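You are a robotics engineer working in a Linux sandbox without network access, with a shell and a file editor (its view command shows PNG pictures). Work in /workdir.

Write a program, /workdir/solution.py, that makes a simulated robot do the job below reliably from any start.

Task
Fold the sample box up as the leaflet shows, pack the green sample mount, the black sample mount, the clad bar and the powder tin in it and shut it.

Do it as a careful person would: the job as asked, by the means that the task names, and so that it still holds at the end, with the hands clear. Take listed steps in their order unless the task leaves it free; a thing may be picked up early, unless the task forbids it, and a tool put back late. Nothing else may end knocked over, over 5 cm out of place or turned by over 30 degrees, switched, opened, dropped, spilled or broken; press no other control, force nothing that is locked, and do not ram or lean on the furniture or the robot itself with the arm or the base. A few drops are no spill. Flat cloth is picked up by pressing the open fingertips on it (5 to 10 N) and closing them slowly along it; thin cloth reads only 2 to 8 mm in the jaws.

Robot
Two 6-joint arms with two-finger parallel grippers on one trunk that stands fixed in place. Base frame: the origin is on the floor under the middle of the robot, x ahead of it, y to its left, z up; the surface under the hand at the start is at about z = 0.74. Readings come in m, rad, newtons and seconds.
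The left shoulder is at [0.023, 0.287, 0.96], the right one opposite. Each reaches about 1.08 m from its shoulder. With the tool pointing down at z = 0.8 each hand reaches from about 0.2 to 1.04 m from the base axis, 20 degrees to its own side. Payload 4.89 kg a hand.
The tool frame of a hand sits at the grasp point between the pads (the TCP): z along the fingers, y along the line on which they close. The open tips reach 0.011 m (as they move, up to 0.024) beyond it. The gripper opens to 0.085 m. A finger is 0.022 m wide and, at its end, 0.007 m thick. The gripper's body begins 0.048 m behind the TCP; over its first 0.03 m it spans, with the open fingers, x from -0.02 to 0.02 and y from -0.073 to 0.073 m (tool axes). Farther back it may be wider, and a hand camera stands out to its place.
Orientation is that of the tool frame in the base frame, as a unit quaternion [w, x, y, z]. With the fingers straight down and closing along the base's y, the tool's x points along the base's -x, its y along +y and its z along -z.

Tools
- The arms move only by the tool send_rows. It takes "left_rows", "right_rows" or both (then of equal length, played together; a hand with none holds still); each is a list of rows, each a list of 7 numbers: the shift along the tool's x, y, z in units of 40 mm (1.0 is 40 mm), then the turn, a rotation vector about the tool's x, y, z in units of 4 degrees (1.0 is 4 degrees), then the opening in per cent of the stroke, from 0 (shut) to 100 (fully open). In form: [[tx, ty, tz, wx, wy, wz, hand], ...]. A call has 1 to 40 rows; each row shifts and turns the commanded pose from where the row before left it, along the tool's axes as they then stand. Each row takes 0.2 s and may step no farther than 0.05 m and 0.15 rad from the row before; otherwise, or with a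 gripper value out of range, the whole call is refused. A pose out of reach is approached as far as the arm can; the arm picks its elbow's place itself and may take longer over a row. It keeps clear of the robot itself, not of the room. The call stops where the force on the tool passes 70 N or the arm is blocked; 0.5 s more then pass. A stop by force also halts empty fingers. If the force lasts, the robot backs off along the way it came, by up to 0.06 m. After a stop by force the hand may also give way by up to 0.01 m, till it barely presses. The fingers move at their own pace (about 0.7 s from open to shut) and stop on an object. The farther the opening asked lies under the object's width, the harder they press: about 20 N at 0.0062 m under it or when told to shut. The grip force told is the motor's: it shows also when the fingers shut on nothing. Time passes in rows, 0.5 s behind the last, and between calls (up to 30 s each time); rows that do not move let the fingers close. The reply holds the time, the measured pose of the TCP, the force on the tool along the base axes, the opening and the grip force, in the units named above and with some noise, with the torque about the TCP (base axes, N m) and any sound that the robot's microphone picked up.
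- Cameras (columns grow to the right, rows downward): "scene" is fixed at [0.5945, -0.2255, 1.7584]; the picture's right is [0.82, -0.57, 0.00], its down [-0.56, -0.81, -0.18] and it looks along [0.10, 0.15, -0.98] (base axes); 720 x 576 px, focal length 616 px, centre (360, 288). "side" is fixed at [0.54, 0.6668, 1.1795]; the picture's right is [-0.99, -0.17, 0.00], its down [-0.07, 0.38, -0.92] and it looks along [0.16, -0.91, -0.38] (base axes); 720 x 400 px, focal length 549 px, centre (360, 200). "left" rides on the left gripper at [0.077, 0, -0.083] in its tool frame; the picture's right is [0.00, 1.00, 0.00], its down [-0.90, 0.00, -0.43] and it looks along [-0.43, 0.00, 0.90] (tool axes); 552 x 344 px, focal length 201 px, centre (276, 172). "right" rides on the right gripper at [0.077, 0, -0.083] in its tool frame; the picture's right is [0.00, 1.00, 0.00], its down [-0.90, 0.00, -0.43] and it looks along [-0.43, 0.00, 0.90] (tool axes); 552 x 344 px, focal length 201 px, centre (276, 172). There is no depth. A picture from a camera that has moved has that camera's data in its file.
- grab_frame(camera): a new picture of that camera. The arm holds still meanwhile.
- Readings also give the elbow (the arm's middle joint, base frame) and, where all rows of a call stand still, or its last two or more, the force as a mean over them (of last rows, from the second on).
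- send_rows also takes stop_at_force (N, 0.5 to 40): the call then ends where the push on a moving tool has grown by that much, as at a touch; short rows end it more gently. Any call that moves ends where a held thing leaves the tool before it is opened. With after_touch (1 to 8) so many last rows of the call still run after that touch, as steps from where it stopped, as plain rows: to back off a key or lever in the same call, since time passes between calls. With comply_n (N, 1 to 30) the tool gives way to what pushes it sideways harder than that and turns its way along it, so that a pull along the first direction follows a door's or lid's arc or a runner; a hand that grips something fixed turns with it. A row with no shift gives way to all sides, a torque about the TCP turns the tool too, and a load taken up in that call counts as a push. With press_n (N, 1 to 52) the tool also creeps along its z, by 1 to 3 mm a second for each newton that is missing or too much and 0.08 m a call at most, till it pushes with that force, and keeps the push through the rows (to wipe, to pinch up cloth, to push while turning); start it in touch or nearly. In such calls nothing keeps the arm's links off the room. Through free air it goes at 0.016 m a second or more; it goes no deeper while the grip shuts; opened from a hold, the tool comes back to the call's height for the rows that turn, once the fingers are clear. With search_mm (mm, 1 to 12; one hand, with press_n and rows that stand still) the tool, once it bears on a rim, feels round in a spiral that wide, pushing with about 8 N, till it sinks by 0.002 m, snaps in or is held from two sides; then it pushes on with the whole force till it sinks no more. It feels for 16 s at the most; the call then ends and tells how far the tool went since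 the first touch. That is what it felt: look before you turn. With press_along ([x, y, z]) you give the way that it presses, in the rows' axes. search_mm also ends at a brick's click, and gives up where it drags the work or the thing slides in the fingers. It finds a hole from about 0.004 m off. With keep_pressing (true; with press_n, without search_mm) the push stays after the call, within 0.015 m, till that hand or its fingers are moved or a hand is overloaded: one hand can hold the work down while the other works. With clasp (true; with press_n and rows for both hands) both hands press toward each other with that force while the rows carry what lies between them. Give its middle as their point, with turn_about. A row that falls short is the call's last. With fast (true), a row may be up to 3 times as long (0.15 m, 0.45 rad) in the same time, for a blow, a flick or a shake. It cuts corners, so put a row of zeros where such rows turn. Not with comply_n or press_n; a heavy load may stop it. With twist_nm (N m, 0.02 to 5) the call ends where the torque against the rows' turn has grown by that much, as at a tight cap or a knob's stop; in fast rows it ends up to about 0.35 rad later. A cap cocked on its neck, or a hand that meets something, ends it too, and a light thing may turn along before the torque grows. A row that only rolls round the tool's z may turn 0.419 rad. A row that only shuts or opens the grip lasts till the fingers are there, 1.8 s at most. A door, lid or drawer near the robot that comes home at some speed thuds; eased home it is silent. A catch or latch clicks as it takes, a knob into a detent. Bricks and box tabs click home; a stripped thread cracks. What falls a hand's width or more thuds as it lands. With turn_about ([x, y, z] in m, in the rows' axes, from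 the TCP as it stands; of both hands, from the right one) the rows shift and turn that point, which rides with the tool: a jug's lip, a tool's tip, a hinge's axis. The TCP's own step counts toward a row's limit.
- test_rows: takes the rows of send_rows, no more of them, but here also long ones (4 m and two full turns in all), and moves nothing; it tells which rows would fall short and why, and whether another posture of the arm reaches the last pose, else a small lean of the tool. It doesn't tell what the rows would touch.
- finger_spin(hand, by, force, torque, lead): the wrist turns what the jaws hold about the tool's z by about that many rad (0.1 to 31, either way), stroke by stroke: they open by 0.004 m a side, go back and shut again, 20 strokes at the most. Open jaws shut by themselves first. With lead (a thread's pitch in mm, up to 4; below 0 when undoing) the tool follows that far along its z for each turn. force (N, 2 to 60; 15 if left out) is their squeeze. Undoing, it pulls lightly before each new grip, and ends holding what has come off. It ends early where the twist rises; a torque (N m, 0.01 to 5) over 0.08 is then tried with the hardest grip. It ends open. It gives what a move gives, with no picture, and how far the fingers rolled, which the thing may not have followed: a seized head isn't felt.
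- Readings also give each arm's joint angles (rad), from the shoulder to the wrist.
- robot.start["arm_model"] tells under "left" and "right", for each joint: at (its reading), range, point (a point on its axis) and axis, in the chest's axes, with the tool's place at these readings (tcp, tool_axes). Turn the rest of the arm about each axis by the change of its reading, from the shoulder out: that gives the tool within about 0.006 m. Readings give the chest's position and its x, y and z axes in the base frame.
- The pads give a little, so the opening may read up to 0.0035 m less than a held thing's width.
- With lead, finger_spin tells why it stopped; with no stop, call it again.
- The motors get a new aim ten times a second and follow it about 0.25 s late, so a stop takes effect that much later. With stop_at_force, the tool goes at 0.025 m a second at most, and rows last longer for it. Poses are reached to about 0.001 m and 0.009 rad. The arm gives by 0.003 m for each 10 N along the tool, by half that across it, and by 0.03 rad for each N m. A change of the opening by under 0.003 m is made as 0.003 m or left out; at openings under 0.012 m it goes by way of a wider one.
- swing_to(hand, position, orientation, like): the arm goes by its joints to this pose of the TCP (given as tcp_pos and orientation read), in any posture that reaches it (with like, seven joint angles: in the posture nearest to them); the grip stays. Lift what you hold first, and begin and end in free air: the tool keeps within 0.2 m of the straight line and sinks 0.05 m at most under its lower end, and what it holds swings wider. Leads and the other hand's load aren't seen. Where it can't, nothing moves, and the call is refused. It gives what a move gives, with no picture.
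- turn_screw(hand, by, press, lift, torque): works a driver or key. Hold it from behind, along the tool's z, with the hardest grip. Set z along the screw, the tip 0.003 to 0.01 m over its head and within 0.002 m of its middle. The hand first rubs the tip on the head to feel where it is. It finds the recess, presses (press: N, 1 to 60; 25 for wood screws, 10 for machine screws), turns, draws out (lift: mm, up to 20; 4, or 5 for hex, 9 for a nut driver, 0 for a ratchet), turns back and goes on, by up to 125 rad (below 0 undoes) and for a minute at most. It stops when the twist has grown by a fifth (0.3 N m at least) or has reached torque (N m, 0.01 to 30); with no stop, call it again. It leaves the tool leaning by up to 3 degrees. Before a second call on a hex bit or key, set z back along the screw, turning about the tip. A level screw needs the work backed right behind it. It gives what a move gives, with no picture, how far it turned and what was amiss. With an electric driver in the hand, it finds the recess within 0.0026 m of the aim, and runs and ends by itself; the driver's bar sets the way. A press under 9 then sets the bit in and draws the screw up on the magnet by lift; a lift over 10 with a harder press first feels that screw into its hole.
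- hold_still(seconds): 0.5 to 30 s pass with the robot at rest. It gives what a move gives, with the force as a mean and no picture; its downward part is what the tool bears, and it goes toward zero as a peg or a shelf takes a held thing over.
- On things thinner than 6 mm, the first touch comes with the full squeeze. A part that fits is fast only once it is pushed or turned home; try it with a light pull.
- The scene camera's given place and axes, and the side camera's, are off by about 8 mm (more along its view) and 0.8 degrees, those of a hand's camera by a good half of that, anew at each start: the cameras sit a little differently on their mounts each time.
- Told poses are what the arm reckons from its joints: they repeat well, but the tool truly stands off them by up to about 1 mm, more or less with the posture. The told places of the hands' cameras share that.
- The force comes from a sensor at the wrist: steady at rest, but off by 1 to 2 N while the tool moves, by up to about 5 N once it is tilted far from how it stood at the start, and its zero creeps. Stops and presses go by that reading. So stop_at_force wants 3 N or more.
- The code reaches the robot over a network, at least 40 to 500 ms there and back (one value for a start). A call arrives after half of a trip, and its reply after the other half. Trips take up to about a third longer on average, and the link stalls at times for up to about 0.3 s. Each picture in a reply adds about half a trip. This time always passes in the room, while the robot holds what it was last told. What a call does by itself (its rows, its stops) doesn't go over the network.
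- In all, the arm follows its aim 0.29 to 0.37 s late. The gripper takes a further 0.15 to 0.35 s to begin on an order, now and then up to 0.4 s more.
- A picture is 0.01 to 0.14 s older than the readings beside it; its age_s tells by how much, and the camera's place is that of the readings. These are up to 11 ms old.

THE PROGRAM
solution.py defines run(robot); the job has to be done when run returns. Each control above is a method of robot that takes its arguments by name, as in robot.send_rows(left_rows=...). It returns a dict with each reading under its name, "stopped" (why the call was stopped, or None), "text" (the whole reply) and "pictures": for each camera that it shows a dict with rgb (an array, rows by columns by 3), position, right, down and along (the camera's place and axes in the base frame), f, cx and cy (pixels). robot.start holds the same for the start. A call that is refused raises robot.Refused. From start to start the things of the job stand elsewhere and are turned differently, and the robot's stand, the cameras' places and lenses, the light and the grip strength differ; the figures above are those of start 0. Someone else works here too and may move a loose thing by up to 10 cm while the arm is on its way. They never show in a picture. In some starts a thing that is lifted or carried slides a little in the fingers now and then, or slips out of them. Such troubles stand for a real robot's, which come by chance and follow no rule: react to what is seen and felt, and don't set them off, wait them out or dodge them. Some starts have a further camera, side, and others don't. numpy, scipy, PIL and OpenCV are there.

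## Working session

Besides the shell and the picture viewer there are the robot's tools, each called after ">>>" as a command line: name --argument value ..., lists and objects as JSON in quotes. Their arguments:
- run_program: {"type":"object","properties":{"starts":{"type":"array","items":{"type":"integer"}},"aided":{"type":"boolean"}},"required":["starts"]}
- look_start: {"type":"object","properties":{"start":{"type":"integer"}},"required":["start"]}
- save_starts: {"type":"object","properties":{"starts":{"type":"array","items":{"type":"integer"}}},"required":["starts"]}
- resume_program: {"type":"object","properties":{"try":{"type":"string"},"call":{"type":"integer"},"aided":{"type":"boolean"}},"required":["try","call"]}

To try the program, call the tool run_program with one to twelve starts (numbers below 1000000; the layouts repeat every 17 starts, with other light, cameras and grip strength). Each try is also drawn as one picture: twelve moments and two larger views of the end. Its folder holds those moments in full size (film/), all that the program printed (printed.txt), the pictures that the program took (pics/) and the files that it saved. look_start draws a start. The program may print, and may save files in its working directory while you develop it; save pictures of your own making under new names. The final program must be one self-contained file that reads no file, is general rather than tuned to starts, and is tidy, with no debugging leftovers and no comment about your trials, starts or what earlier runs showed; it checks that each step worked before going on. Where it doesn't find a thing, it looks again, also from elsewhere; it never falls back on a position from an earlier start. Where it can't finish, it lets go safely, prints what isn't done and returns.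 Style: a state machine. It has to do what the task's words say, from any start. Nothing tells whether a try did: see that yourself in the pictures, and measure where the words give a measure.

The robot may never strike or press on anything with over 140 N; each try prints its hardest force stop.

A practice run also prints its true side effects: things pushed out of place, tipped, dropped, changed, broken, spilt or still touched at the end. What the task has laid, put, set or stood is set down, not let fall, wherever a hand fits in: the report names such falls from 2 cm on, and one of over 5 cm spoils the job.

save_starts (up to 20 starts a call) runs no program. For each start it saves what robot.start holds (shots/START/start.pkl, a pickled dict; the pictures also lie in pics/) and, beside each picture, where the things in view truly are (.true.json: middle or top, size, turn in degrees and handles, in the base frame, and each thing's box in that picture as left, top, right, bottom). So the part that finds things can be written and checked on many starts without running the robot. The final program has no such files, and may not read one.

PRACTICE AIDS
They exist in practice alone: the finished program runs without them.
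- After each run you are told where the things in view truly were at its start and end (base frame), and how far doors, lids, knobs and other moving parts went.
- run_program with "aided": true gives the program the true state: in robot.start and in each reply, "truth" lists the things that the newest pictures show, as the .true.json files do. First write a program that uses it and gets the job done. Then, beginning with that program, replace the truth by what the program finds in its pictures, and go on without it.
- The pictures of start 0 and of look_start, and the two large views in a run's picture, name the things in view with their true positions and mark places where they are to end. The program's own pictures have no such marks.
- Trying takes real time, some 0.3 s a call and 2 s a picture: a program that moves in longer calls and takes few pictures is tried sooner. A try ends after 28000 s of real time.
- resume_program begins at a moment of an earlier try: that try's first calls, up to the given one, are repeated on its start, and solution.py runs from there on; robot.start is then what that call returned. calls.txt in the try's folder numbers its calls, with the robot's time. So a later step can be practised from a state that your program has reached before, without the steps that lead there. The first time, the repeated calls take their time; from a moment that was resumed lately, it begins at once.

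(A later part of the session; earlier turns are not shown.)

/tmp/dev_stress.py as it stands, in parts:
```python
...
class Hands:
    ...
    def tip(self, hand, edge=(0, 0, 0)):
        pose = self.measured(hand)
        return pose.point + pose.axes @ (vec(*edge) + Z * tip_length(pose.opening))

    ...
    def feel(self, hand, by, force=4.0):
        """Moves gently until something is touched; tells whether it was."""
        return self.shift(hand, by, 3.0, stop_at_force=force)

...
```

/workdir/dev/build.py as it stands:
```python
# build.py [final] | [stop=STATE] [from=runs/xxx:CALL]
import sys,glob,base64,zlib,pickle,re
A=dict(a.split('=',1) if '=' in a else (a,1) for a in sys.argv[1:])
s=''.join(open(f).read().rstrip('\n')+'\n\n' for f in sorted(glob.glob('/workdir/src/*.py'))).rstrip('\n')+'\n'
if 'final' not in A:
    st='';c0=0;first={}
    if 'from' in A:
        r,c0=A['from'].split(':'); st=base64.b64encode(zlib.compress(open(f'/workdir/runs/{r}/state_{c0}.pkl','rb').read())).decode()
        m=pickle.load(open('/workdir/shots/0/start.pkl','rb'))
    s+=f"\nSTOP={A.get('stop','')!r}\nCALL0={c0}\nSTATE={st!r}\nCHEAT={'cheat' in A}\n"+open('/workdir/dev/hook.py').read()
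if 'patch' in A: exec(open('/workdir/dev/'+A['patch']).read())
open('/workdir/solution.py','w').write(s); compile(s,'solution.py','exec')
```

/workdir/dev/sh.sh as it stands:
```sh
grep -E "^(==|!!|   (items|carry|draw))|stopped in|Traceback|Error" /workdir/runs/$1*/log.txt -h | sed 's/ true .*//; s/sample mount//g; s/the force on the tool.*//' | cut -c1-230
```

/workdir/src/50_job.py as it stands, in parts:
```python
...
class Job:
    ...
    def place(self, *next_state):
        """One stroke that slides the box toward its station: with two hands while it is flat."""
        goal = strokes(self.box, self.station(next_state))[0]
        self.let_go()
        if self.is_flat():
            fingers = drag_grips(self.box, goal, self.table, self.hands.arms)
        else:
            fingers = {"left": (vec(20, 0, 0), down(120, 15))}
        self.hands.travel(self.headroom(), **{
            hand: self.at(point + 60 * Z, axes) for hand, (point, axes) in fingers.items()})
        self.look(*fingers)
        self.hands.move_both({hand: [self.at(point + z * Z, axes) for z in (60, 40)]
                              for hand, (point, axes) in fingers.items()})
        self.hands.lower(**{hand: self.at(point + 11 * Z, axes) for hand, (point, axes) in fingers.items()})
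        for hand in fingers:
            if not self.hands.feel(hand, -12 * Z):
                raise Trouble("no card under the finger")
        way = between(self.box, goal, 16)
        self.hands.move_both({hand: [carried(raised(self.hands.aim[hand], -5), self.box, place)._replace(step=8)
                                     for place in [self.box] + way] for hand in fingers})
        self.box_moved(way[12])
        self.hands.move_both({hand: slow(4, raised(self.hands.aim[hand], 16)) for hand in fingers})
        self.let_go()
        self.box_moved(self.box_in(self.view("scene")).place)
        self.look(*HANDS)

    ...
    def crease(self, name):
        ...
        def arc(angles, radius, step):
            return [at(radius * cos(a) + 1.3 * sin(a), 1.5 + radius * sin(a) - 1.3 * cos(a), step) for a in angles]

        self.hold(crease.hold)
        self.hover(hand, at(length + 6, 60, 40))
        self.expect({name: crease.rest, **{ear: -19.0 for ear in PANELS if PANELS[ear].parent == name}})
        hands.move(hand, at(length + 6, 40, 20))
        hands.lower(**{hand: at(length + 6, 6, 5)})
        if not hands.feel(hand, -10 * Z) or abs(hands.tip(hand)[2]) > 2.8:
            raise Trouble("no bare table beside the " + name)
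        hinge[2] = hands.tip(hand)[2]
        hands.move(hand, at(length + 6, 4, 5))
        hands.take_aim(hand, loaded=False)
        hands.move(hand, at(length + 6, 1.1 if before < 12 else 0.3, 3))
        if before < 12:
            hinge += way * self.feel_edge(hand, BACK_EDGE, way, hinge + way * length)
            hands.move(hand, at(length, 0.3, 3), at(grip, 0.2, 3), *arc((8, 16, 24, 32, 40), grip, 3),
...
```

```bash
cd /workdir; awk '/next \(.place/{f=1} /next \(.crease/{f=0} f' runs/079_start172/log.txt | cut -c1-200 | head -60; grep -h "!!" runs/0[5-7]*/log.txt | grep -v "dropped for\|folded, packed" | sed 's/sample mount//g' | sort | uniq -c | sort -rn | head -40
```

```text
== after #25 next ('place', 'crease', 'right side') box [ 756.5 -213.5  -22.3] cpu 10 true 
#26 72s  |l [-142.1 145.9  90.6] e[0.2 0.5 0.6] F[0 0 0] o0.0 |r [ 9.7 -225.9  89.6] e[0.3 -1.3 -0.4] F[0 0 0] o0.0 
#27 77s  |l [14.3 104.9 60.9] e[0. 1.1 0.9] F[1 -1 1] o0.0 |r [46.1 -104.9  59.8] e[0.2 -1.1 -0.2] F[0 -1 -1] o0.0 
   look#30 match 0.87 doubt 0.08 moved [0.  0.1] -0.1 miss [-1.5  0.6] -0.4
#31 80s  |l [13.7 104.7 41.1] e[-0.5 0.8 1.1] F[1 -1 0] o0.0 |r [46.1 -105.  39.5] e[0.2 -1.2 -0.5] F[0 -1 -1] o0.0 
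#32 82s s |l [14.4 104.6 12. ] e[0.1 0.7 1. ] F[1 -1 0] o0.0 |r [45.8 -105.5  10.7] e[-0.1 -1.7 -0.3] F[0 -1 0] o0.0 
#33 84s s |l [14.6 104.6  5.2] e[0.3 0.7 6.2] F[1 0 2] o0.0 stopped in row 4 (left hand): the force on the tool changed by as much 
#34 86s s |r [45.9 -105.4  2.5] e[0. -1.5 3.5] F[0 0 1] o0.0 stopped in row 4 (right hand): the force on the tool changed by as muc 
#35 94s  |l [-161.4 115.7  4.4] e[1.7 0.3 4.9] F[4 0 8] o0.0 |r [-36.9 -56.7  1.9] e[2. -0.2 4.9] F[4 -5 9] o0.0 
#36 96s  |l [-15.6 116.8 15.1] e[-0.1 -0.4 -0.3] F[1 -1 0] o0.0 |r [34.4 -88.6 13.5] e[0. 0.3 0.5] F[0 -1 0] o0.0 
#37 101s  |l [14.5 199.7 89.7] e[-0.5 -0.2 -0.3] F[0 -1 0] o0.0 |r [16.4 -200.2  89.9] e[0.6 -0.3 -0.1] F[0 0 -1] o0.0 
   look#41 match 0.89 doubt 0.10 moved [-0.   0.1] -0.1 miss [-1.5 -0.2] 0.2
== after #41 next ('place', 'crease', 'right side') box [ 667.5 -150.2   -2.8] cpu 11 true lbe:1
#42 106s  |l [2.3 198.3 89.9] e[-0.5 -0.5 -0.1] F[0 0 0] o0.0 |r [23.1 -200.8  90.1] e[0.8 -0.3 0.1] F[0 0 0] o0.0 
#43 110s  |l [94.7 111.  59.7] e[-0.4 -0. -0.3] F[1 0 -1] o0.0 |r [95.2 -110.8  59.9] e[0.4 0.1 -0.1] F[0 -1 -1] o0.0 
   look#46 match 0.88 doubt 0.09 moved [0.2 0.1] 0.0 miss [-1.3 -0.1] 0.2
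#47 114s  |l [94.6 110.8 40.5] e[-0.4 -0.2 0.5] F[1 0 1] o0.0 |r [95. -110.9  40.8] e[0.1 0.1 0.8] F[0 -1 0] o0.0 
#48 116s s |l [95. 110.6 10.7] e[-0. -0.4 -0.3] F[1 0 0] o0.0 |r [95.2 -110.3  10.9] e[0.3 0.7 -0.1] F[1 0 0] o0.0 
#49 118s s |l [95.3 110.8  5. ] e[0.3 -0.2 6. ] F[0 -1 1] o0.0 stopped in row 4 (left hand): the force on the tool changed by as much 
#50 120s s |r [95.6 -110.2  2.7] e[0.7 0.8 3.7] F[-1 -1 1] o0.0 stopped in row 4 (right hand): the force on the tool changed by as muc 
#51 124s  |l [57. 120.7  4.4] e[1.1 -1.  4.8] F[5 -1 8] o0.0 |r [87.3 -99.  1.8] e[1.1 -2.  4.5] F[2 -4 8] o0.0 
#52 126s  |l [87.9 113.5 15.6] e[-0.2 -0.  0.1] F[0 0 0] o0.0 |r [94.1 -107.1  13.7] e[-0.  0.  0.4] F[0 -1 -1] o0.0 
#53 130s  |l [42.3 199.  90.3] e[-0.1 -0.5 0.3] F[0 0 0] o0.0 |r [17.9 -200.1  90.2] e[0.1 -0.5 0.2] F[0 0 0] o0.0 
   look#57 match 0.88 doubt 0.10 moved [-0.1  0.1] -0.1 miss [-1.3  0.3] 0.0
== after #235 next ('place', 'crease', 'right wing') box [ 643.7 -152.6    6.1] cpu 37 true rfe:90 rs:89 rbe:90 fw:89 wt:90 ls:89 lbe:90 iw:89 lfe:90
#236 540s  |l [48.5 202.2 84.3] e[-2.2 3.2 -5.7] F[0 -1 0] o0.0 |r [ 9.5 -198.1  89.3] e[0.6 0.7 -0.7] F[0 0 -1] o0.0 
#237 541s  |l [51.9 198.7 90.2] e[0.7 -0.2 0.2] F[0 0 0] o0.0 
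#238 544s  |l [20.2 0. 59.2] e[0.3 -0. -0.8] F[0 -1 1] o0.0 
   look#240 match 0.75 doubt 0.20 moved [-0.8  1.5] -0.0 miss [-0.1 -0.1] 0.0
#241 547s  |l [20.2 -0.3 39.4] e[0.3 -0.3 -0.6] F[0 0 0] o0.0 
#242 549s s |l [20.7 0.1 10.2] e[0.8 0.1 -0.8] F[0 0 1] o0.0 
#243 551s s |l [20.6 0.1 5.7] e[0.7 0.1 6.7] F[1 0 2] o0.0 stopped in row 4 (left hand): the force on the tool changed by as much 
#244 555s  |l [-19.4  5.4  5.3] e[2.4 0.1 5.3] F[4 -1 9] o0.0 
#245 557s  |l [12.4 2. 16.2] e[-0.2 1.  0.2] F[0 -1 1] o0.0 
#246 560s  |l [48.5 199.5 90.5] e[0.3 0.3 0.5] F[1 0 0] o0.0 |r [12.1 -199.2  89.4] e[0.2 -0.1 -0.6] F[0 0 -1] o0.0 
   look#250 match 0.74 doubt 0.11 moved [ 0.1 -0.2] -0.0 miss [-1.1 -2. ] 0.0
== after #432 next ('place', 'pack', 'green sample mount') box [ 609.2 -146.3    6.9] cpu 84 true rfe:90 rs:89 bw:38 rbe:90 fw:89 wt:90 ls:89 l:16 lbe:90 iw:89 lfe:90 lw:66 rw:66 lf:67
#433 998s  |l [53.4 199. 212.8] e[-0.7 0.4 0.2] F[0 -1 -1] o0.0 |r [ 6. -197.2 211.9] e[0.1 1.4 -0.7] F[0 -1 -2] o0.0 
#434 1002s  |l [19.7 -0.4 60.4] e[-0.3 -0.4 0.4] F[0 -1 1] o0.0 
   look#436 match 0.70 doubt 0.19 moved [-0.8  1.3] -0.3 miss [ 0.3 -0. ] -0.4 bw 40/39
#437 1006s  |l [19.9 -0.4 40.3] e[-0. -0.4 0.3] F[0 0 1] o0.0 
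#438 1008s s |l [19.9 -0.3 11.5] e[-0. -0.3 0.5] F[0 -1 0] o0.0 
#439 1010s s |l [19.8 -0.4 5.6] e[-0.1 -0.4 6.6] F[1 -1 2] o0.0 stopped in row 4 (left hand): the force on the tool changed by as much 
#440 1014s  |l [54. -9.8 5.2] e[-0.6 0.2 5.1] F[-4 0 10] o0.0 
#441 1016s  |l [25.6 -1.4 16.2] e[-0.7 0.6 0.1] F[1 -1 0] o0.0 
#442 1020s  |l [47. 200. 212.1] e[-1.4 0.9 -0.1] F[1 -1 1] o0.0 |r [10.8 -198.6 210.6] e[-0.7 0.6 -1.6] F[-1 -1 -2] o0.0 
   look#446 match 0.74 doubt 0.11 moved [1.5 0.2] 0.2 miss [ 0.7 -1.2] 0.6 bw 42/39
== after #446 next ('pack', 'green sample mount') box [ 640.7 -152.2    6.6] cpu 88 true rfe:90 rs:89 bw:39 rbe:90 fw:89 wt:90 ls:89 l:17 lbe:90 iw:89 lfe:90 lw:66 rw:66 lf:67
#447 1030s  |l [-246.1 584.3 234.7] e[-0.8 0.2 -1.1] F[0 0 0] o0.0 |r [-352.9 -166.3 233.4] e[-0.6 2.3 -2.4] F[0 -1 -1] o0.0 
#448 1031s  |r [-352.3 -168.1 236.6] e[-0.  0.5 0.8] F[-1 -1 -1] o0.0 
   look#449 match 0.81 doubt 0.17 moved [-1.4 -0.2] -0.2 miss [-0.8 -1.4] 0.4 bw 41/39
   items#449 scene green [766.5 148.5   0. ] miss 1.6 powde [ 851.  -467.5    0. ] miss 1.1 clad  [ 675.  -389.5  158. ] miss 2.7 black [733.5 105.    0. ] miss 1.8
   carry green sample mount ('left', 40, 210, 0) [ 611.6 -121.3  -23.6]
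#450 1038s  |l [159.6 284.6 82.5] e[-0.5 -0.1 0.8] F[1 0 0] o58.1 
#452 1040s  |l [161.9 282.5 41.5] e[0.  0.4 -0.2] F[0 0 1] o58.1 
#453 1043s s |l [161.6 282.5  6.7] e[-0.3 0.4 0. ] F[1 0 1] o58.1 
#454 1045s  |l [161.6 282.5  3.7] e[-0.3 0.4 0.3] F[0 0 1] o39.2 
#455 1051s  |l [-17.8 107.2 52. ] e[0.3 -0.1 -0.4] F[0 0 0] o39.2 
#456 1053s  |l [-17.8 107.2 53.3] e[0.3 -0.1 -0.4] F[0 0 0] o48.3 
!! pack green sample mount: dropped for the test at 107
     17 !! pack clad bar: the left hand fell short
     16 !! pack clad bar: no way to get at the clad bar
      9 !! recover: the left hand fell short
      9 !! pack black : the black  is not under the fingers
      8 !! recover: the box is not as expected
      8 !! find_items: nothing found
      7 !! pack black : the fingers came down on something
      6 !! pack clad bar: no way to take hold of the clad bar
      4 !! shut: a wing of the lid is caught
      4 !! Gave up at 'pack clad bar'. Not done: packing the clad bar, packing the powder tin, shutting the box.
      3 !! pack clad bar: the clad bar is not between the fingers
      3 !! Gave up at 'recover'. Not done: packing the clad bar, packing the powder tin, shutting the box.
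      2 !! pack clad bar: the clad bar is not under the fingers
      2 !! pack black : no way to get at the black 
      2 !! crease right wing: no bare table beside the right wing
      2 !! The hands could not be taken all the way back: the left hand fell short
      2 !! Gave up at 'shut'. Not done: shutting the box.
      1 !! shut: stopped in row 2 (right hand): the force on the tool passed its limit at 76 N (the readings are from after the stop); the commanded pose is now the measured one
      1 !! park black : the black  slipped out of the fingers
      1 !! park black : the black  is not between the fingers
      1 !! pack powder tin: the powder tin slipped out of the fingers
      1 !! pack green : no way to get at the green 
      1 !! pack clad bar: the clad bar slipped out of the fingers
      1 !! pack black : the black  is not between the fingers
      1 !! find_items: the left hand fell short
      1 !! Gave up at 'recover'. Not done: shutting the box.
      1 !! Gave up at 'pack black '. Not done: packing the black , packing the clad bar, packing the powder tin, shutting the box.
      1 !! Gave up at 'find_items'. Not done: packing the powder tin, shutting the box.
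```

```bash
cd /workdir; python3 - <<'E'
def sub(f,a,b):
    s=open(f).read(); assert s.count(a)==1,(f,a,s.count(a)); open(f,'w').write(s.replace(a,b))
sub('src/50_job.py','''        if not hands.feel(hand, -10 * Z) or abs(hands.tip(hand)[2]) > 2.8:''','''        if not hands.feel(hand, -15 * Z) or hands.tip(hand)[2] > 2.8:''')
sub('src/50_job.py','''            if not self.hands.feel(hand, -12 * Z):''','''            if not self.hands.feel(hand, -15 * Z):''')
E
cat src/30_vision.py
```

```text
# ---------------------------------------------------------------- pictures

class View:
    """A picture with its camera. `error` is how the camera sits off its told place and axes."""

    def __init__(self, camera, picture, error, blockers=()):
        self.camera = camera
        self.rgb = np.asarray(picture["rgb"], np.float32)
        self.focal = picture["f"]
        self.centre = vec(picture["cx"], picture["cy"]) - 0.5
        self.told_eye = from_base(picture["position"])
        self.told_axes = Rotation.from_matrix(
            np.stack([picture["right"], picture["down"], picture["along"]], 1)).as_matrix()
        self.correct(error)
        self.covered = self.cover(blockers)
        self.wood = self.wood_colour()
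        self.shades = (self.rgb / self.wood @ [[-0.5, 0.5, -0.3], [-0.5, 0.5, -0.3], [1, -1, 0]]).astype(np.float32)

    def wood_colour(self):
        colours = cv2.GaussianBlur(self.rgb, (0, 0), 1.0)[::3, ::3].reshape(-1, 3) + 1
        red, green, blue = colours.T
        warmth = np.log(red / blue)
        likely = (warmth > 0.15) & (warmth < 1.3) & (green > 0.6 * red) & (green < 1.1 * red) & (red > 50)
        likely &= green ** 2 < 1.35 * red * blue
        if likely.sum() < 100:
            return vec(170, 130, 90)
        return np.median(colours[likely & (warmth > np.percentile(warmth[likely], 90) - 0.2)], 0)

    def cover(self, balls):
        """1 where one of the robot's balls is in the picture."""
        rows, columns = np.mgrid[:self.rgb.shape[0]:4, :self.rgb.shape[1]:4] + 1.5
        rays = unit(self.rays(np.stack([columns, rows], -1)))
        covered = np.zeros(rows.shape, np.float32)
        for *middle, radius in balls:
            offset = middle - self.eye
            if offset @ offset > radius ** 2:
                covered[rays @ offset > np.sqrt(offset @ offset - radius ** 2)] = 1
        return cv2.resize(covered, self.rgb.shape[1::-1])

    def rays(self, pixels):
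        flat = (pixels - self.centre) / self.focal
        return np.concatenate([flat, np.ones_like(flat[..., :1])], -1) @ self.axes.T

    def correct(self, error):
        self.eye = self.told_eye + self.told_axes @ error[:3]
        self.axes = self.told_axes @ Rotation.from_rotvec(np.radians(error[3:6])).as_matrix()

    def pixels(self, points):
        local = (points - self.eye) @ self.axes
        return self.centre + self.focal * local[..., :2] / np.maximum(local[..., 2:], 1.0)

    def shows(self, points, margin=3):
        """Which points lie in the picture and are not behind the robot."""
        pixels = self.pixels(points)
        seen = ((pixels > margin) & (pixels < vec(*self.rgb.shape[1::-1]) - 1 - margin)).all(-1)
        return seen & (self.sample(self.covered, pixels) < 0.5)

    @staticmethod
    def sample(image, pixels):
        count = pixels.size // 2
        grid = np.zeros((count // 1024 + 1, 1024, 2), np.float32)
        grid.reshape(-1, 2)[:count] = pixels.reshape(-1, 2)
        values = cv2.remap(image, grid, None, cv2.INTER_LINEAR, borderMode=cv2.BORDER_REPLICATE)
        return values.reshape(-1, *image.shape[2:])[:count].reshape(pixels.shape[:-1] + image.shape[2:])

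    def at(self, image, points):
        return self.sample(image, self.pixels(points))

    @cached_property
    def colours(self):
        """How much each pixel is of each colour, from 0 to 1, judged against the wood."""
        soft = cv2.GaussianBlur(self.rgb, (0, 0), 0.7)
        red, green, blue = np.log((soft + 3) / (self.wood + 3)).astype(np.float32).transpose(2, 0, 1)
        cool = ramp(blue - red, 0.1, 0.3)
        dark = 1 - ramp(np.exp(green), 0.36, 0.54)
        found = {"blue": ramp(blue - red, 0.55, 0.8) * ramp(blue - green, 0.32, 0.46),
                 "green": ramp(2 * green - red - blue, -0.03, 0.06) * ramp(green - red, 0.17, 0.25),
                 "yellow": ramp(green - blue, 0.25, 0.45) * ramp(red - blue, 0.25, 0.45)}
        found["grey"] = np.maximum(cool, dark) * (1 - found["blue"]) * (1 - found["green"])
        found["wood"] = (1 - ramp(np.abs(blue - red), 0.15, 0.35)) * (1 - found["green"]) * (1 - dark)
        found["light"], found["tint"] = np.exp(green), blue - red
        return found

    def drops(self, kinds, pixels, normals, offsets):
        """How steeply each kind of shade falls at these offsets along the normals."""
        along = normals[:, ::-1] * (1, -1)
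        line = pixels[:, None] + normals[:, None] * offsets[None, :, None]
        falls = sum(self.sample(self.shades, line - 0.9 * normals[:, None] + s * along[:, None])
                    - self.sample(self.shades, line + 0.9 * normals[:, None] + s * along[:, None])
                    for s in (-1.2, 0, 1.2)) / 3
        return falls[np.arange(len(kinds)), :, kinds]


WHITE_ENDS, WHITE_BEGINS, DARK_ENDS = range(3)
Edges = namedtuple("Edges", "view index face kind pixel normal")


def expected_edges(view, place, folds):
    """The edges that the card's rims should make in the view. A cut shows as a dark band."""
    middles, axes = folded_rims(place, folds)
    sight = view.eye - middles
    distance = np.linalg.norm(sight, axis=1)
    facing = np.einsum("ni,ni->n", axes[:, :, 2], sight) / distance
    along, out = (np.einsum("nij,nj->ni", axes, way) for way in (RIM_ALONG, RIM_OUT))
    band = RIM_CUT & (CARD * np.einsum("ni,ni->n", out, sight) / distance ** 2 * view.focal > 1.6)
    own = whiteness(np.sign(facing) * axes[:, 2, 2])
    parts = []
    for face in (np.sign(facing) * CARD / 2, -np.sign(facing) * CARD / 2):
        points = middles + axes[:, :, 2] * face[:, None]
        pixels = view.pixels(points)
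        tangents = view.pixels(points + along) - pixels + 1e-9
        normals = unit(tangents)[:, ::-1] * (1, -1) * np.maximum(view.focal / distance, 1)[:, None]
        outward = out - axes[:, :, 2] * (np.sign(facing) * band)[:, None] * 5
        normals *= np.sign(np.einsum("ni,ni->n", normals, view.pixels(points + outward / 5) - pixels))[:, None]
        beyond = card_between(place, folds, view.eye, view.eye + view.rays(pixels + 2.5 * normals) * 3000.0)
        if not parts:
            step = own - np.where(band | RIM_SLOT, 0, beyond)
            kind = np.where(step > 0, WHITE_ENDS, WHITE_BEGINS)
            keep = (np.abs(facing) > 0.12) & ((step > 0.45) | (step < -0.45) & RIM_CUT)
        else:
            kind = np.where(beyond > 0.6, WHITE_BEGINS, DARK_ENDS)
            keep = band & (middles[:, 2] > 10)
        keep &= view.shows(points) & (np.linalg.norm(tangents, axis=1) * distance > 0.35 * view.focal)
        keep[keep] = card_between(place, folds, view.eye, (points + (points - middles + out) / 5)[keep]) == 0
        parts.append([np.flatnonzero(keep), face[keep], kind[keep], pixels[keep], normals[keep]])
    return Edges(view, *map(np.concatenate, zip(*parts)))


def find_edges(expected, reach):
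    """Of the expected edges those that the picture shows nearby, each where it is."""
    view, index, face, kind, pixels, normals = expected
    offsets = np.arange(-reach - 0.5, reach + 0.6, 0.5)
    drop = view.drops(kind, pixels, normals, offsets)
    best = 1 + np.argmax((drop * (1 - 0.4 * (offsets / reach) ** 2))[:, 1:-1], 1)
    a, b, c = (drop[np.arange(len(best)), best + k] for k in (-1, 0, 1))
    shift = offsets[best] + 0.25 * np.clip((c - a) / np.maximum(2 * b - a - c, 1e-6), -2, 2)
    found = pixels + normals * shift[:, None]
    return Edges(view, *(values[b > 0.08] for values in (index, face, kind, found, normals)))


def edge_misses(edges, place, folds):
    """By how many pixels (close up: mm) the modelled rims miss the edges found."""
    points, axes = folded_rims(place, folds)
    return np.concatenate([
        np.einsum("ni,ni->n", e.normal / (e.normal ** 2).sum(1)[:, None], e.pixel - e.view.pixels(
            points[e.index] + axes[e.index, :, 2] * e.face[:, None])) for e in edges])


def settle(misses, values, prior, spread, scale, robust=True):
    """Robust least squares under a Gaussian prior: the values, and how well each is known."""
    for _ in range(4):
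        base = misses(values)
        slopes = np.stack([(misses(values + 0.02 * e) - base) / 0.02 for e in np.eye(len(values))], 1)
        weights = 1 / (1 + robust * (base / scale) ** 2) ** 2 / scale ** 2
        normal = (slopes.T * weights) @ slopes + np.diag(1 / spread ** 2)
        values = values - np.linalg.solve(
            normal, (slopes.T * weights) @ base + (values - prior) / spread ** 2)
    return values, np.sqrt(np.diag(np.linalg.inv(normal)))


Fit = namedtuple("Fit", "place folds match doubt")


def fit_box(views, place, folds, loose=(), reaches=(8, 4, 2.5)):
    """Fits the box's place and its loose folds to the views. `match` is the share of rim found."""
    def unpack(values):
        return Place(*values[:3]), {**folds, **dict(zip(loose, values[3:]))}

    values = prior = vec(*place, *[folds[name] for name in loose])
    spread = vec(30, 30, 10, *[4.0] * len(loose))
    for reach in reaches:
        expected = [expected_edges(view, *unpack(values)) for view in views]
        edges = [find_edges(e, reach) for e in expected]
        values, doubt = settle(lambda v: edge_misses(edges, *unpack(v)), values, prior, spread,
                               reach / 3)
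    hits = np.abs(edge_misses(edges, *unpack(values))) < 1.3
    return Fit(*unpack(values), hits.sum() / max(60, sum(len(e.index) for e in expected)), doubt[:3].max())


def calibrate(views, places):
    """From views of the flat blank: its place, how each camera sits off, and whether all that is sound.

    The blank is first found in each view by itself. The cameras' errors are then what makes
    these findings agree, given that the arms tell their poses a little off, too.
    """
    cameras = sorted({view.camera for view in views})
    spreads = {camera: vec(8, 8, 16, 0.8, 0.8, 0.8) if camera == "scene" else vec(3, 3, 5, 0.5, 0.5, 0.5)
               for camera in cameras}
    seen_from, matches = [], []
    for view, place in zip(views, places):
        def misses(error):
            view.correct(error)
            return edge_misses([edges], place, FLAT)

        error = np.zeros(6)
        for reach in (12, 8, 5, 2.5):
            view.correct(error)
            expected = expected_edges(view, place, FLAT)
            edges = find_edges(expected, reach)
            error, _ = settle(misses, error, np.zeros(6), 3 * spreads[view.camera], reach / 3)
        matches.append((np.abs(misses(error)) < 1.0).sum() / max(60, len(expected.index)))
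        seen_from.append((place.from_table(view.eye), place.axes.T @ view.axes))

    def disagreement(values):
        out = []
        for view, (eye, axes) in zip(views, seen_from):
            view.correct(values[3:].reshape(-1, 6)[cameras.index(view.camera)])
            box = Place(*values[:3])
            tilt = view.axes @ (box.axes @ axes).T
            shift = box.origin - view.eye + tilt @ box.axes @ eye
            out += [shift / 0.6, np.degrees(Rotation.from_matrix(tilt).as_rotvec()) / 0.2]
        return np.concatenate(out)

    prior = vec(*places[0], *np.zeros(6 * len(cameras)))
    spread = np.concatenate([(30, 30, 10)] + [spreads[camera] for camera in cameras])
    values, _ = settle(disagreement, prior, prior, spread, 1.0, robust=False)
    sound = min(matches) > 0.6 and np.abs(disagreement(values)).max() < 4 \
        and np.abs((values - prior) / spread).max() < 4.5
    return Place(*values[:3]), dict(zip(cameras, values[3:].reshape(-1, 6))), sound


def table_grid(step, z, x, y):
    xs, ys = np.arange(*x, step, dtype=float), np.arange(*y, step, dtype=float)
    return np.stack(np.broadcast_arrays(xs[:, None], ys[None], z), -1)


def table_spots(step, x, y):
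    return table_grid(step, 0, x, y).reshape(-1, 3)


def spots_round(middle, reach, step):
    return table_spots(step, *[(c - reach, c + reach + step / 2) for c in middle[:2]])


def folded_outlines(place, folds):
    return [PANELS[name].outline @ axes.T + shift
            for name, (axes, shift) in panel_frames(place, folds).items()]


def fill(shape, outlines):
    mask = np.zeros(shape, np.uint8)
    for outline in outlines:
        cv2.fillPoly(mask, [np.round(outline * 8).astype(np.int32)], 1, shift=3)
    return mask


def search_box(view, folds, near=None, within=150, yaws=None):
    """Looks for the box's white shape on the table, all over or near a known place."""
    step, half = 4.0, 330.0
    if near is None:
        grid = table_grid(step, CARD, (300 - half, 1100 + half), (-650 - half, 350 + half))
    else:
        grid = table_grid(step, CARD, *[(c - within - half, c + within + half) for c in near[:2]])
    white = (2 * view.at(view.colours["grey"] * ramp(view.colours["light"], 0.5, 0.8), grid) - 1) \
        * view.shows(grid)
    best, found = 0.3, None
    for yaw in np.arange(0, 360, 3.0) if yaws is None else yaws:
        place = Place(*(near or (0, 0))[:2], yaw)
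        outlines = [view.eye + (o - view.eye) * ((view.eye[2] - CARD) / (view.eye[2] - o[:, 2:]))
                    for o in folded_outlines(place, folds)]
        shape = fill((int(2 * half / step),) * 2, [((o - place.origin + half) / step)[:, 1::-1] for o in outlines])
        ring = np.ones((7, 7), np.uint8)
        inner, outer = shape - cv2.erode(shape, ring), cv2.dilate(shape, ring) - shape
        pattern = inner / inner.sum() / 3 + shape / shape.sum() / 6 - outer / outer.sum() / 2
        scores = cv2.matchTemplate(white.astype(np.float32), pattern.astype(np.float32), cv2.TM_CCORR)
        if scores.max() > best:
            best = scores.max()
            x, y, _ = grid[np.unravel_index(scores.argmax(), scores.shape)] + half
            found = Place(x, y, wrap(yaw))
    return found


def scan_fold(views, place, folds, name):
    """The angle of one fold at which the modelled rims meet the most edges and miss the fewest."""
    def score(angle):
        total, trial = 0.0, {**folds, name: angle}
        for view in views:
            expected = expected_edges(view, place, trial)
            misses = edge_misses([find_edges(expected, 3)], place, trial)
            total += (1 - ramp(np.abs(misses), 1, 3)).sum() - 0.4 * len(expected.index)
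        return total - 0.02 * abs(angle - folds[name])

    step = 3 if name in ("back wall", "lid") else 5
    low, high = -45 if name.endswith("ear") else -2, 105 if name == "flap" else 96
    return float(max(np.arange(low + (folds[name] - low) % step, high, step), key=score))


def best(fits):
    return max(fits, key=lambda fit: fit.match)


def fit_folds(views, place, folds, loose):
    """Fits the box with its loose folds where a scan finds them or, if that is clearly better, as given."""
    given, scanned = fit_box(views, place, folds, loose), dict(folds)
    if given.match > 0.5:
        place = given.place
    for name in loose:
        scanned[name] = scan_fold(views, place, scanned, name)
    found = fit_box(views, place, scanned, loose) if loose else given
    return given if given.match > found.match + 0.02 else found


# ---------------------------------------------------------------- the table

class Area:
    """A part of the table top, which tells how far points are from it."""

    STEP = 3.0
    GRID = table_grid(STEP, 0, (250, 1300), (-900, 500))

    def __init__(self, mask):
        self.distances = self.STEP * cv2.distanceTransform(1 - mask.astype(np.uint8), cv2.DIST_L2, 5)

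    @classmethod
    def within(cls, outlines):
        return cls(fill(cls.GRID.shape[:2], [((o - cls.GRID[0, 0]) / cls.STEP)[:, 1::-1] for o in outlines]))

    def distance(self, points):
        return View.sample(self.distances, ((points - self.GRID[0, 0]) / self.STEP)[..., 1::-1])


def opened(mask, width):
    return cv2.morphologyEx(mask.astype(np.uint8), cv2.MORPH_OPEN, np.ones((width, width), np.uint8)) > 0


Table = namedtuple("Table", "front wall line")


def find_table(view, box):
    """How far the wood reaches to the front and to the wall, and the yellow line left of the box."""
    grid = Area.GRID
    seen = view.shows(grid)
    wood = opened((view.at(view.colours["wood"], grid) > 0.5) & seen, 9)
    rows, columns = np.flatnonzero(wood.sum(1) > 25), np.flatnonzero(wood.sum(0) > 25)
    if not len(rows) or not len(columns):
        return None
    yellow = (view.at(view.colours["yellow"], grid) > 0.5) & seen & (grid[..., 1] > box.y)
    line = np.flatnonzero(yellow[rows[0]:rows[0] + 130].sum(0) > 20)
    return Table(grid[rows[0], 0, 0], grid[0, columns[0], 1], grid[0, line[0], 1] if len(line) else np.inf)


def find_clutter(view, table, box, folds, items):
    """Where things that are no part of the job stand, or hide the table."""
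    grid = Area.GRID
    ours = [view.pixels(o) for o in folded_outlines(box, folds)]
    ours += [item.outline(view, 4) for item in items]
    ours = cv2.dilate(fill(view.rgb.shape[:2], ours), np.ones((5, 5), np.uint8)).astype(np.float32)
    bare, yellow = (view.at(image, grid) > 0.5 for image in (view.colours["wood"] + ours, view.colours["yellow"]))
    bare &= opened(bare | yellow, 3)
    return Area(opened(~bare & view.shows(grid) & (grid[..., 0] > table.front), 8))


# ---------------------------------------------------------------- the things to pack

class Shape(namedtuple("Shape", "length width height mirror colour face")):
    """An item's size as it lies, how high its side mirrors the table, and its looks."""

    @property
    def is_round(self):
        return self.length == self.width

    def rim(self, yaw):
        """Points round the footprint, about its middle, and the outward normals there."""
        if self.is_round:
            normals = np.array([heading(angle) for angle in range(0, 360, 15)])
            return normals * self.width / 2, normals
        rim = [(s * X * self.length / 2 + t * Y * self.width, s * X)
               for s in (1, -1) for t in np.linspace(-0.35, 0.35, 5)]
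        rim += [(s * Y * self.width / 2 + t * X * self.length, s * Y)
                for s in (1, -1) for t in np.linspace(-0.42, 0.42, 8)]
        return np.array(rim).transpose(1, 0, 2) @ turn(Z, yaw).T

    def tumbled(self):
        """The same item upside down, on its side and on end. A disc on its rim looks like a smaller block."""
        length, width, height = self[:3]
        upright = [(0.92 * width, height, 0.85 * width, 0.2 * width)] if self.is_round \
            else [(length, height, width, 0), (width, height, length, 0)]
        return [Shape(*size, "green" if self.colour == "green" else "grey", "plain") for size in [self[:4], *upright]]


ITEMS = {
    "green sample mount": Shape(40, 40, 20, 0, "green", "bright"),
    "black sample mount": Shape(40, 40, 20, 0, "grey", "bright"),
    "clad bar": Shape(60, 28, 18, 0, "grey", "rough"),
    "powder tin": Shape(47, 47, 24, 16, "blue", "bright"),
}
PACKING = dict(zip(ITEMS, [(-24, 34), (30, 34), (32, -33), (-23, -33)]))


class Item(namedtuple("Item", "shape place")):
    """How and where an item lies."""

    @property
    def origin(self):
        return self.place.origin

    def points(self, margin=0.0, levels=(0, 0.5, 1)):
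        """Points round its side, at these shares of its height."""
        rim, normals = self.shape.rim(self.place.yaw)
        return np.vstack([self.origin + rim + margin * normals + Z * self.shape.height * t for t in levels])

    def outline(self, view, margin, levels=(0, 1)):
        return cv2.convexHull(view.pixels(self.points(margin, levels)).astype(np.float32))[:, 0]


class ItemFinder:
    """Finds the items in a view by their colours. On card, which is grey too, their tint and outline tell."""

    def __init__(self, view, box, folds):
        self.view, self.box, self.folds, colours = view, box, folds, view.colours
        card = fill(view.rgb.shape[:2], [view.pixels(o) for o in folded_outlines(box, folds)])
        self.card = cv2.dilate(card, np.ones((5, 5), np.uint8)).astype(np.float32)
        tints = colours["tint"][card * colours["grey"] * (1 - view.covered) > 0.9]
        bluer = ramp(colours["tint"] - np.median(tints), 0.02, 0.06) if len(tints) > 500 else 0
        grey = np.where(self.card > 0, bluer, colours["grey"]).astype(np.float32)
        self.thing = np.clip(grey + colours["green"] + colours["blue"], 0, 1)
        self.unlike_card = np.maximum(self.thing, 1 - ramp(colours["light"], 0.36, 0.5))
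        self.light = np.log(colours["light"])
        self.lively = ramp(np.abs(self.light - cv2.blur(self.light, (7, 7))), 0.02, 0.08)
        self.taken, self.stood_on = np.zeros((2, *card.shape), np.float32)

    def rule_out(self, items):
        """Keeps searches off the parts of the picture that these items fill, and off the ground under them."""
        for mask, levels in ((self.taken, (0, 1)), (self.stood_on, [0])):
            mask[fill(mask.shape, [item.outline(self.view, 0, levels) for item in items]) > 0] = 1

    def rule_out_area(self, area):
        """Keeps searches off the part of the picture that shows this area of the table."""
        eye, rays = self.view.eye, self.view.rays(np.indices(self.taken.shape).transpose(1, 2, 0)[..., ::-1])
        self.taken[area.distance(eye - rays * eye[2] / np.minimum(rays[..., 2:], -0.1)) < 1] = 1

    def shows(self, item):
        """Whether the item's top would be in plain sight."""
        return self.in_sight(item.points(4, [1])).all()

    def in_sight(self, points):
        return self.view.shows(points) & (card_between(self.box, self.folds, self.view.eye, points) == 0)

    def scores(self, shape, middles, yaw):
        """How well the shape would fit the picture at each of these places."""
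        view = self.view
        rim, normals = shape.rim(yaw)
        top = middles[:, None] + Z * shape.height
        facing = np.einsum("mnk,nk->mn", view.eye - top - rim, normals) > 0
        edge = top + rim - Z * (shape.height - shape.mirror) * facing[..., None]
        seen = view.shows(edge)
        share = seen / np.maximum(seen.sum(1, keepdims=True), 0.75 * len(rim))
        pixel = np.linalg.norm(view.eye - edge, axis=2, keepdims=True) / view.focal
        contrast = sum(view.at(self.thing, edge - gap * normals) - view.at(self.thing, edge + gap * normals)
                       for gap in (np.maximum(2, 1.6 * pixel), np.maximum(4.5, 3 * pixel))) / 2
        weakest = np.sort(np.where(seen, contrast, 0.5), 1)[:, :6].mean(1)
        across = np.array([view.at(self.light, edge + gap * normals) for gap in (-3, -1.5, 0, 1.5, 3)])
        steps = ramp(np.abs(across[2:] - across[:-2]), 0.04, 0.13)
        outline = ramp(((0.8 * steps.max(0) + 0.2 * steps[1]) * share).sum(1), 0.55, 1.0)
        if shape.face == "plain":
            outline *= ramp(view.at(self.unlike_card, top + 0.75 * rim).mean(1), 0.25, 0.55)
        else:
            outline *= ramp(view.at(self.lively, top + 0.45 * rim[::2]).mean(1), 0.1, 0.3)
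        form = np.maximum(0.75 * (contrast * share).sum(1) + 0.25 * weakest,
                          outline * (view.at(self.card, edge).mean(1) > 0.2))
        own = view.at(view.colours[shape.colour], top + rim - 3.5 * normals).mean(1)
        bright = ramp(view.at(view.colours["light"], top + rim[::4] / 5).mean(1), 0.85, 1.15)
        face = {"bright": 0.7 + 0.3 * bright, "rough": 1 - 0.1 * bright, "plain": 0.85}[shape.face]
        free = view.at(self.taken, top + 0.75 * rim).mean(1) < 0.25
        free &= view.at(self.stood_on, middles[:, None] + rim - 6 * normals).max(1) < 0.5
        return np.minimum(own / 0.6, 1) * form * face * (free & ~self.cuts_wall(top + rim))

    def cuts_wall(self, rims):
        """Which of the rims would lie partly within the box's walls and partly without."""
        within = (np.abs(self.box.from_table(rims)[..., :2] - (2, 0)) < (72, 91)).all(-1)
        return within.any(1) & ~within.all(1) & (self.folds["front wall"] > 70)

    def best(self, shape, middles, yaws):
        scores = np.array([self.scores(shape, middles, yaw) for yaw in yaws])
        i, j = np.unravel_index(scores.argmax(), scores.shape)
        return middles[j], yaws[i], scores[i, j]

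    def locate(self, shape, spots):
        """The best score of the shape near any of the spots, and the item that this makes."""
        middle, yaw, score = self.best(shape, spots, [0] if shape.is_round else np.arange(0, 180, 10.0))
        for step in (1.5, 0.5):
            middle, yaw, score = self.best(shape, spots_round(middle, 3 * step, step),
                                           [0] if shape.is_round else yaw + 2 * step * np.arange(-3, 4))
        return score, Item(shape, Place(middle[0], middle[1], yaw))

    def near(self, item):
        """The item as it lies, if it is about where it was taken to be."""
        score, found = self.locate(item.shape, spots_round(item.place, 9, 3))
        return found if score > 0.42 else None

    def search(self, wanted, spots):
        """Those of the wanted items that lie at any of the spots in one of their shapes, no two in one spot."""
        view, ring = self.view, np.array([heading(angle) for angle in range(0, 360, 45)])
        marks = (self.thing + self.card * np.maximum(self.unlike_card, self.lively)) * (1 - self.taken)
        spots = spots[self.in_sight(spots + 18 * Z)]
        spots = spots[view.at(marks, spots[:, None] + 13 * ring + 20 * Z).mean(1) > 0.35]
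        spots = spots[view.at(self.thing, spots[:, None] + 50 * ring + 10 * Z).mean(1) < 0.6]
        found = {}
        while len(spots):
            fits = [(*self.locate(shape, spots), name) for name in wanted if name not in found
                    for shape in wanted[name]]
            fits = [fit for fit in fits if fit[0] > 0.48]
            if not fits:
                break
            _, item, name = max(fits, key=lambda fit: fit[0] + (fit[1].shape.colour != "grey"))
            found[name] = item
            self.rule_out([item])
        return found
```

```bash
cd /workdir; python3 dev/build.py final; awk 'length>120' solution.py | head; python3 -m pyflakes solution.py 2>&1 | head; rm -rf src_v10; cp -r src src_v10; cp solution.py dev/final_v10.py; md5sum solution.py; wc solution.py
```

```text
python3.13: No module named pyflakes
d6b943921786a007eaa34cbfa23e5b59  solution.py
 2032 12030 99364 solution.py
```

>>> run_program --starts '[229,230,231,232,233,234,235,236,237,238,239,240]'

```text
start 229: the program ran to its end; ended at 996 s after 437 calls; force stops 0; side effects: none; picture: runs/084_start229/film.png
truly, at the start (base frame, m): sample box middle [0.57, -0.135, 0.741], turned -77.0 degrees; green sample mount middle [0.594, 0.137, 0.75], turned -100.0 degrees; sample box inside top [0.572, -0.134, 0.743], turned -77.0 degrees; black sample mount middle [0.541, 0.054, 0.75], turned -107.0 degrees; clad bar middle [0.534, -0.432, 0.749], turned -110.0 degrees; powder tin middle [0.74, -0.37, 0.752], turned -47.0 degrees; sample box right front ear middle [0.501, -0.265, 0.741], turned to 0.0 degrees (shut 90.0, open 0.0); outer cone middle [0.63, 0.315, 0.876], turned -90.0 degrees; union nut middle [0.63, 0.315, 0.839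], turned -90.0 degrees; sample box inner wall middle [0.432, -0.167, 0.741], turned to 0.0 degrees (shut 90.0, open 0.0); sample box wall top middle [0.454, -0.162, 0.741], turned to 0.0 degrees (shut 90.0, open 0.0); sample box right side middle [0.596, -0.243, 0.741], turned to 0.0 degrees (shut 90.0, open 0.0); sample box front wall middle [0.476, -0.157, 0.741], turned to -0.0 degrees (shut 90.0, open 0.0); sample box left side middle [0.545, -0.027, 0.741], turned to 0.0 degrees (shut 90.0, open 0.0); scrap tray middle [0.71, 0.16, 0.752], turned -90.0 degrees; sample box left back ear middle [0.638, -0.005, 0.741], turned to 0.0 degrees (shut 90.0, open 0.0)
truly, at the end (base frame, m): sample box middle [0.515, -0.137, 0.741], turned -84.0 degrees; green sample mount middle [0.486, -0.106, 0.753], turned -94.0 degrees; sample box inside top [0.517, -0.137, 0.743], turned -84.0 degrees; black sample mount middle [0.54, -0.101, 0.753], turned -101.0 degrees; clad bar middle [0.55, -0.167, 0.752], turned -84.0 degrees; powder tin middle [0.496, -0.172, 0.755], turned -41.0 degrees; sample box right front ear middle [0.449, -0.212, 0.761], turned to 89.5 degrees (shut 90.0, open 0.0); sample box wall top middle [0.442, -0.144, 0.78], turned to 91.6 degrees (shut 90.0, open 0.0); outer cone middle [0.63, 0.315, 0.876], turned -90.0 degrees; sample box front wall middle [0.439, -0.145, 0.761], turned to 89.2 degrees (shut 90.0, open 0.0); sample box right side middle [0.525, -0.228, 0.761], turned to 89.5 degrees (shut 90.0, open 0.0); sample box inner wall middle [0.446, -0.144, 0.761], turned to 87.4 degrees (shut 90.0, open 0.0); sample box right lid wing middle [0.527, -0.224, 0.763], turned to 87.1 degrees (shut 90.0, open 0.0); union nut middle [0.63, 0.315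, 0.839], turned -90.0 degrees; sample box lid flap middle [0.452, -0.143, 0.759], turned to 98.9 degrees (shut 90.0, open 0.0); burnt lens middle [0.6, 0.455, 0.748], turned -90.0 degrees
truly, parts that move: sample box right front ear turns from 90 (shut) to 0 (open) degrees: 0 at the start, -45 to 152 on the way, 89.5 at the end; sample box inner wall turns from 90 (shut) to 0 (open) degrees: 0 at the start, -0.6 to 109.2 on the way, 87.4 at the end; sample box wall top turns from 90 (shut) to 0 (open) degrees: 0 at the start, -0.4 to 98.4 on the way, 91.6 at the end; sample box right side turns from 90 (shut) to 0 (open) degrees: 0 at the start, -0.1 to 150.5 on the way, 89.5 at the end; sample box front wall turns from 90 (shut) to 0 (open) degrees: -0 at the start, -0 to 90.7 on the way, 89.2 at the end; sample box left side turns from 90 (shut) to 0 (open) degrees: 0 at the start, -0.1 to 149.1 on the way, 89.4 at the end; sample box left back ear turns from 90 (shut) to 0 (open) degrees: 0 at the start, -39.1 to 153.7 on the way, 90.1 at the end; sample box left front ear turns from 90 (shut) to 0 (open) degrees: 0 at the start, -39.2 to 152.4 on the way, 89.5 at the end
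The box is folded, packed and shut.

start 230: the program ran to its end; ended at 1145 s after 475 calls; force stops 0; side effects: none; picture: runs/084_start230/film.png
truly, at the start (base frame, m): sample box middle [0.664, -0.183, 0.741], turned -120.0 degrees; green sample mount middle [0.681, 0.134, 0.75], turned 155.0 degrees; sample box inside top [0.665, -0.184, 0.743], turned -120.0 degrees; black sample mount middle [0.72, 0.017, 0.75], turned 121.0 degrees; clad bar middle [0.636, -0.487, 0.749], turned 34.0 degrees; powder tin middle [0.598, -0.375, 0.752], turned 55.0 degrees; sample box right side middle [0.609, -0.28, 0.741], turned to 0.0 degrees (shut 90.0, open 0.0); sample box right back ear middle [0.692, -0.327, 0.741], turned to 0.0 degrees (shut 90.0, open 0.0); sample box right front ear middle [0.524, -0.231, 0.741], turned to 0.0 degrees (shut 90.0, open 0.0); sample box left front ear middle [0.634, -0.039, 0.741], turned to 0.0 degrees (shut 90.0, open 0.0); sample box right lid wing middle [0.779, -0.365, 0.741], turned to 0.0 degrees (shut 90.0, open 0.0); outer cone middle [0.73, 0.315, 0.876], turned -90.0 degrees; sample box inner wall middle [0.541, -0.113, 0.741], turned to 0.0 degrees (shut 90.0, open 0.0); sample box wall top middle [0.56, -0.124, 0.741], turned to 0.0 degrees (shut 90.0, open 0.0); sample box back wall middle [0.747, -0.231, 0.741], turned to -0.0 degrees (shut 90.0, open 0.0); union nut middle [0.73, 0.315, 0.839], turned -90.0 degrees
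truly, at the end (base frame, m): sample box middle [0.596, -0.142, 0.741], turned -87.0 degrees; green sample mount middle [0.568, -0.109, 0.753], turned 158.0 degrees; sample box inside top [0.597, -0.142, 0.743], turned -87.0 degrees; black sample mount middle [0.623, -0.107, 0.753], turned 128.0 degrees; clad bar middle [0.629, -0.178, 0.752], turned 92.0 degrees; powder tin middle [0.573, -0.176, 0.755], turned 58.0 degrees; sample box right front ear middle [0.525, -0.213, 0.761], turned to 89.5 degrees (shut 90.0, open 0.0); sample box wall top middle [0.522, -0.145, 0.78], turned to 91.2 degrees (shut 90.0, open 0.0); sample box front wall middle [0.519, -0.146, 0.761], turned to 89.2 degrees (shut 90.0, open 0.0); sample box inner wall middle [0.526, -0.145, 0.761], turned to 87.8 degrees (shut 90.0, open 0.0); sample box lid flap middle [0.532, -0.145, 0.759], turned to 98.5 degrees (shut 90.0, open 0.0); sample box right side middle [0.6, -0.234, 0.761], turned to 89.7 degrees (shut 90.0, open 0.0); sample box right lid wing middle [0.602, -0.23, 0.763], turned to 87.1 degrees (shut 90.0, open 0.0); sample box left front ear middle [0.519, -0.078, 0.761], turned to 89.5 degrees (shut 90.0, open 0.0); sample box lid middle [0.6, -0.142, 0.777], turned to 91.9 degrees (shut 90.0, open 0.0); outer cone middle [0.73, 0.315, 0.876], turned -90.0 degrees
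truly, parts that move: sample box right side turns from 90 (shut) to 0 (open) degrees: 0 at the start, -0.1 to 152 on the way, 89.7 at the end; sample box right back ear turns from 90 (shut) to 0 (open) degrees: 0 at the start, -50.4 to 154.2 on the way, 90.1 at the end; sample box right front ear turns from 90 (shut) to 0 (open) degrees: 0 at the start, -50.4 to 154.8 on the way, 89.5 at the end; sample box left front ear turns from 90 (shut) to 0 (open) degrees: 0 at the start, -40.6 to 153.3 on the way, 89.5 at the end; sample box right lid wing turns from 90 (shut) to 0 (open) degrees: 0 at the start, 0 to 123.5 on the way, 87.1 at the end; sample box inner wall turns from 90 (shut) to 0 (open) degrees: 0 at the start, -0.6 to 109.3 on the way, 87.8 at the end; sample box wall top turns from 90 (shut) to 0 (open) degrees: 0 at the start, -0.5 to 98.9 on the way, 91.2 at the end; sample box back wall turns from 90 (shut) to 0 (open) degrees: -0 at the start, -0.3 to 90.6 on the way, 90.6 at the end
park black sample mount: the black sample mount is not between the fingers
The box is folded, packed and shut.

start 231: the program ran to its end; ended at 948 s after 459 calls; force stops 0; side effects: none; picture: runs/084_start231/film.png
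truly, at the start (base frame, m): sample box middle [0.613, -0.225, 0.742], turned -64.0 degrees; green sample mount middle [0.466, -0.064, 0.75], turned 173.0 degrees; sample box inside top [0.615, -0.225, 0.743], turned -64.0 degrees; black sample mount middle [0.576, -0.031, 0.75], turned -170.0 degrees; clad bar middle [0.467, -0.442, 0.749], turned 25.0 degrees; powder tin middle [0.61, -0.454, 0.752], turned 139.0 degrees; outer cone middle [0.63, 0.215, 0.876], turned -90.0 degrees; union nut middle [0.63, 0.215, 0.839], turned -90.0 degrees; sample box left back ear middle [0.65, -0.084, 0.742], turned to 0.0 degrees (shut 90.0, open 0.0); sample box left side middle [0.564, -0.126, 0.742], turned to -0.0 degrees (shut 90.0, open 0.0); scrap tray middle [0.71, 0.06, 0.752], turned -90.0 degrees; sample box left lid wing middle [0.739, -0.051, 0.741], turned to 0.0 degrees (shut 90.0, open 0.0); sample box left front ear middle [0.477, -0.169, 0.742], turned to -0.0 degrees (shut 90.0, open 0.0); sample box right front ear middle [0.574, -0.368, 0.742], turned to -0.0 degrees (shut 90.0, open 0.0); sample box back wall middle [0.7, -0.183, 0.742], turned to -0.1 degrees (shut 90.0, open 0.0); sample box inner wall middle [0.486, -0.288, 0.742], turned to 0.0 degrees (shut 90.0, open 0.0)
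truly, at the end (base frame, m): sample box middle [0.522, -0.181, 0.741], turned -83.0 degrees; green sample mount middle [0.492, -0.153, 0.753], turned 179.0 degrees; sample box inside top [0.523, -0.181, 0.743], turned -83.0 degrees; black sample mount middle [0.547, -0.145, 0.753], turned -162.0 degrees; clad bar middle [0.557, -0.211, 0.752], turned 97.0 degrees; powder tin middle [0.503, -0.217, 0.755], turned 147.0 degrees; sample box right front ear middle [0.457, -0.257, 0.761], turned to 89.5 degrees (shut 90.0, open 0.0); sample box wall top middle [0.449, -0.191, 0.78], turned to 90.3 degrees (shut 90.0, open 0.0); sample box front wall middle [0.445, -0.191, 0.761], turned to 89.2 degrees (shut 90.0, open 0.0); sample box inner wall middle [0.452, -0.19, 0.761], turned to 88.7 degrees (shut 90.0, open 0.0); sample box lid flap middle [0.459, -0.189, 0.76], turned to 100.9 degrees (shut 90.0, open 0.0); sample box right side middle [0.533, -0.272, 0.761], turned to 89.5 degrees (shut 90.0, open 0.0); sample box right lid wing middle [0.535, -0.268, 0.763], turned to 87.1 degrees (shut 90.0, open 0.0); sample box lid middle [0.526, -0.181, 0.778], turned to 91.6 degrees (shut 90.0, open 0.0); sample box left front ear middle [0.44, -0.124, 0.761], turned to 89.5 degrees (shut 90.0, open 0.0); burnt lens middle [0.6, 0.355, 0.748], turned -90.0 degrees
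truly, parts that move: sample box left back ear turns from 90 (shut) to 0 (open) degrees: 0 at the start, -40 to 152.8 on the way, 90 at the end; sample box left side turns from 90 (shut) to 0 (open) degrees: -0 at the start, -0.1 to 149.2 on the way, 89.4 at the end; sample box left lid wing turns from 90 (shut) to 0 (open) degrees: 0 at the start, 0 to 123.8 on the way, 87.1 at the end; sample box left front ear turns from 90 (shut) to 0 (open) degrees: -0 at the start, -40 to 152.7 on the way, 89.5 at the end; sample box right front ear turns from 90 (shut) to 0 (open) degrees: -0 at the start, -45.4 to 155.5 on the way, 89.5 at the end; sample box back wall turns from 90 (shut) to 0 (open) degrees: -0.1 at the start, -0.3 to 88.6 on the way, 88.6 at the end; sample box inner wall turns from 90 (shut) to 0 (open) degrees: 0 at the start, -0.7 to 109.2 on the way, 88.7 at the end; sample box wall top turns from 90 (shut) to 0 (open) degrees: 0 at the start, -0.4 to 98.2 on the way, 90.3 at the end
The box is folded, packed and shut.

start 232: the program ran to its end; ended at 1043 s after 475 calls; force stops 0; side effects: none; picture: runs/084_start232/film.png
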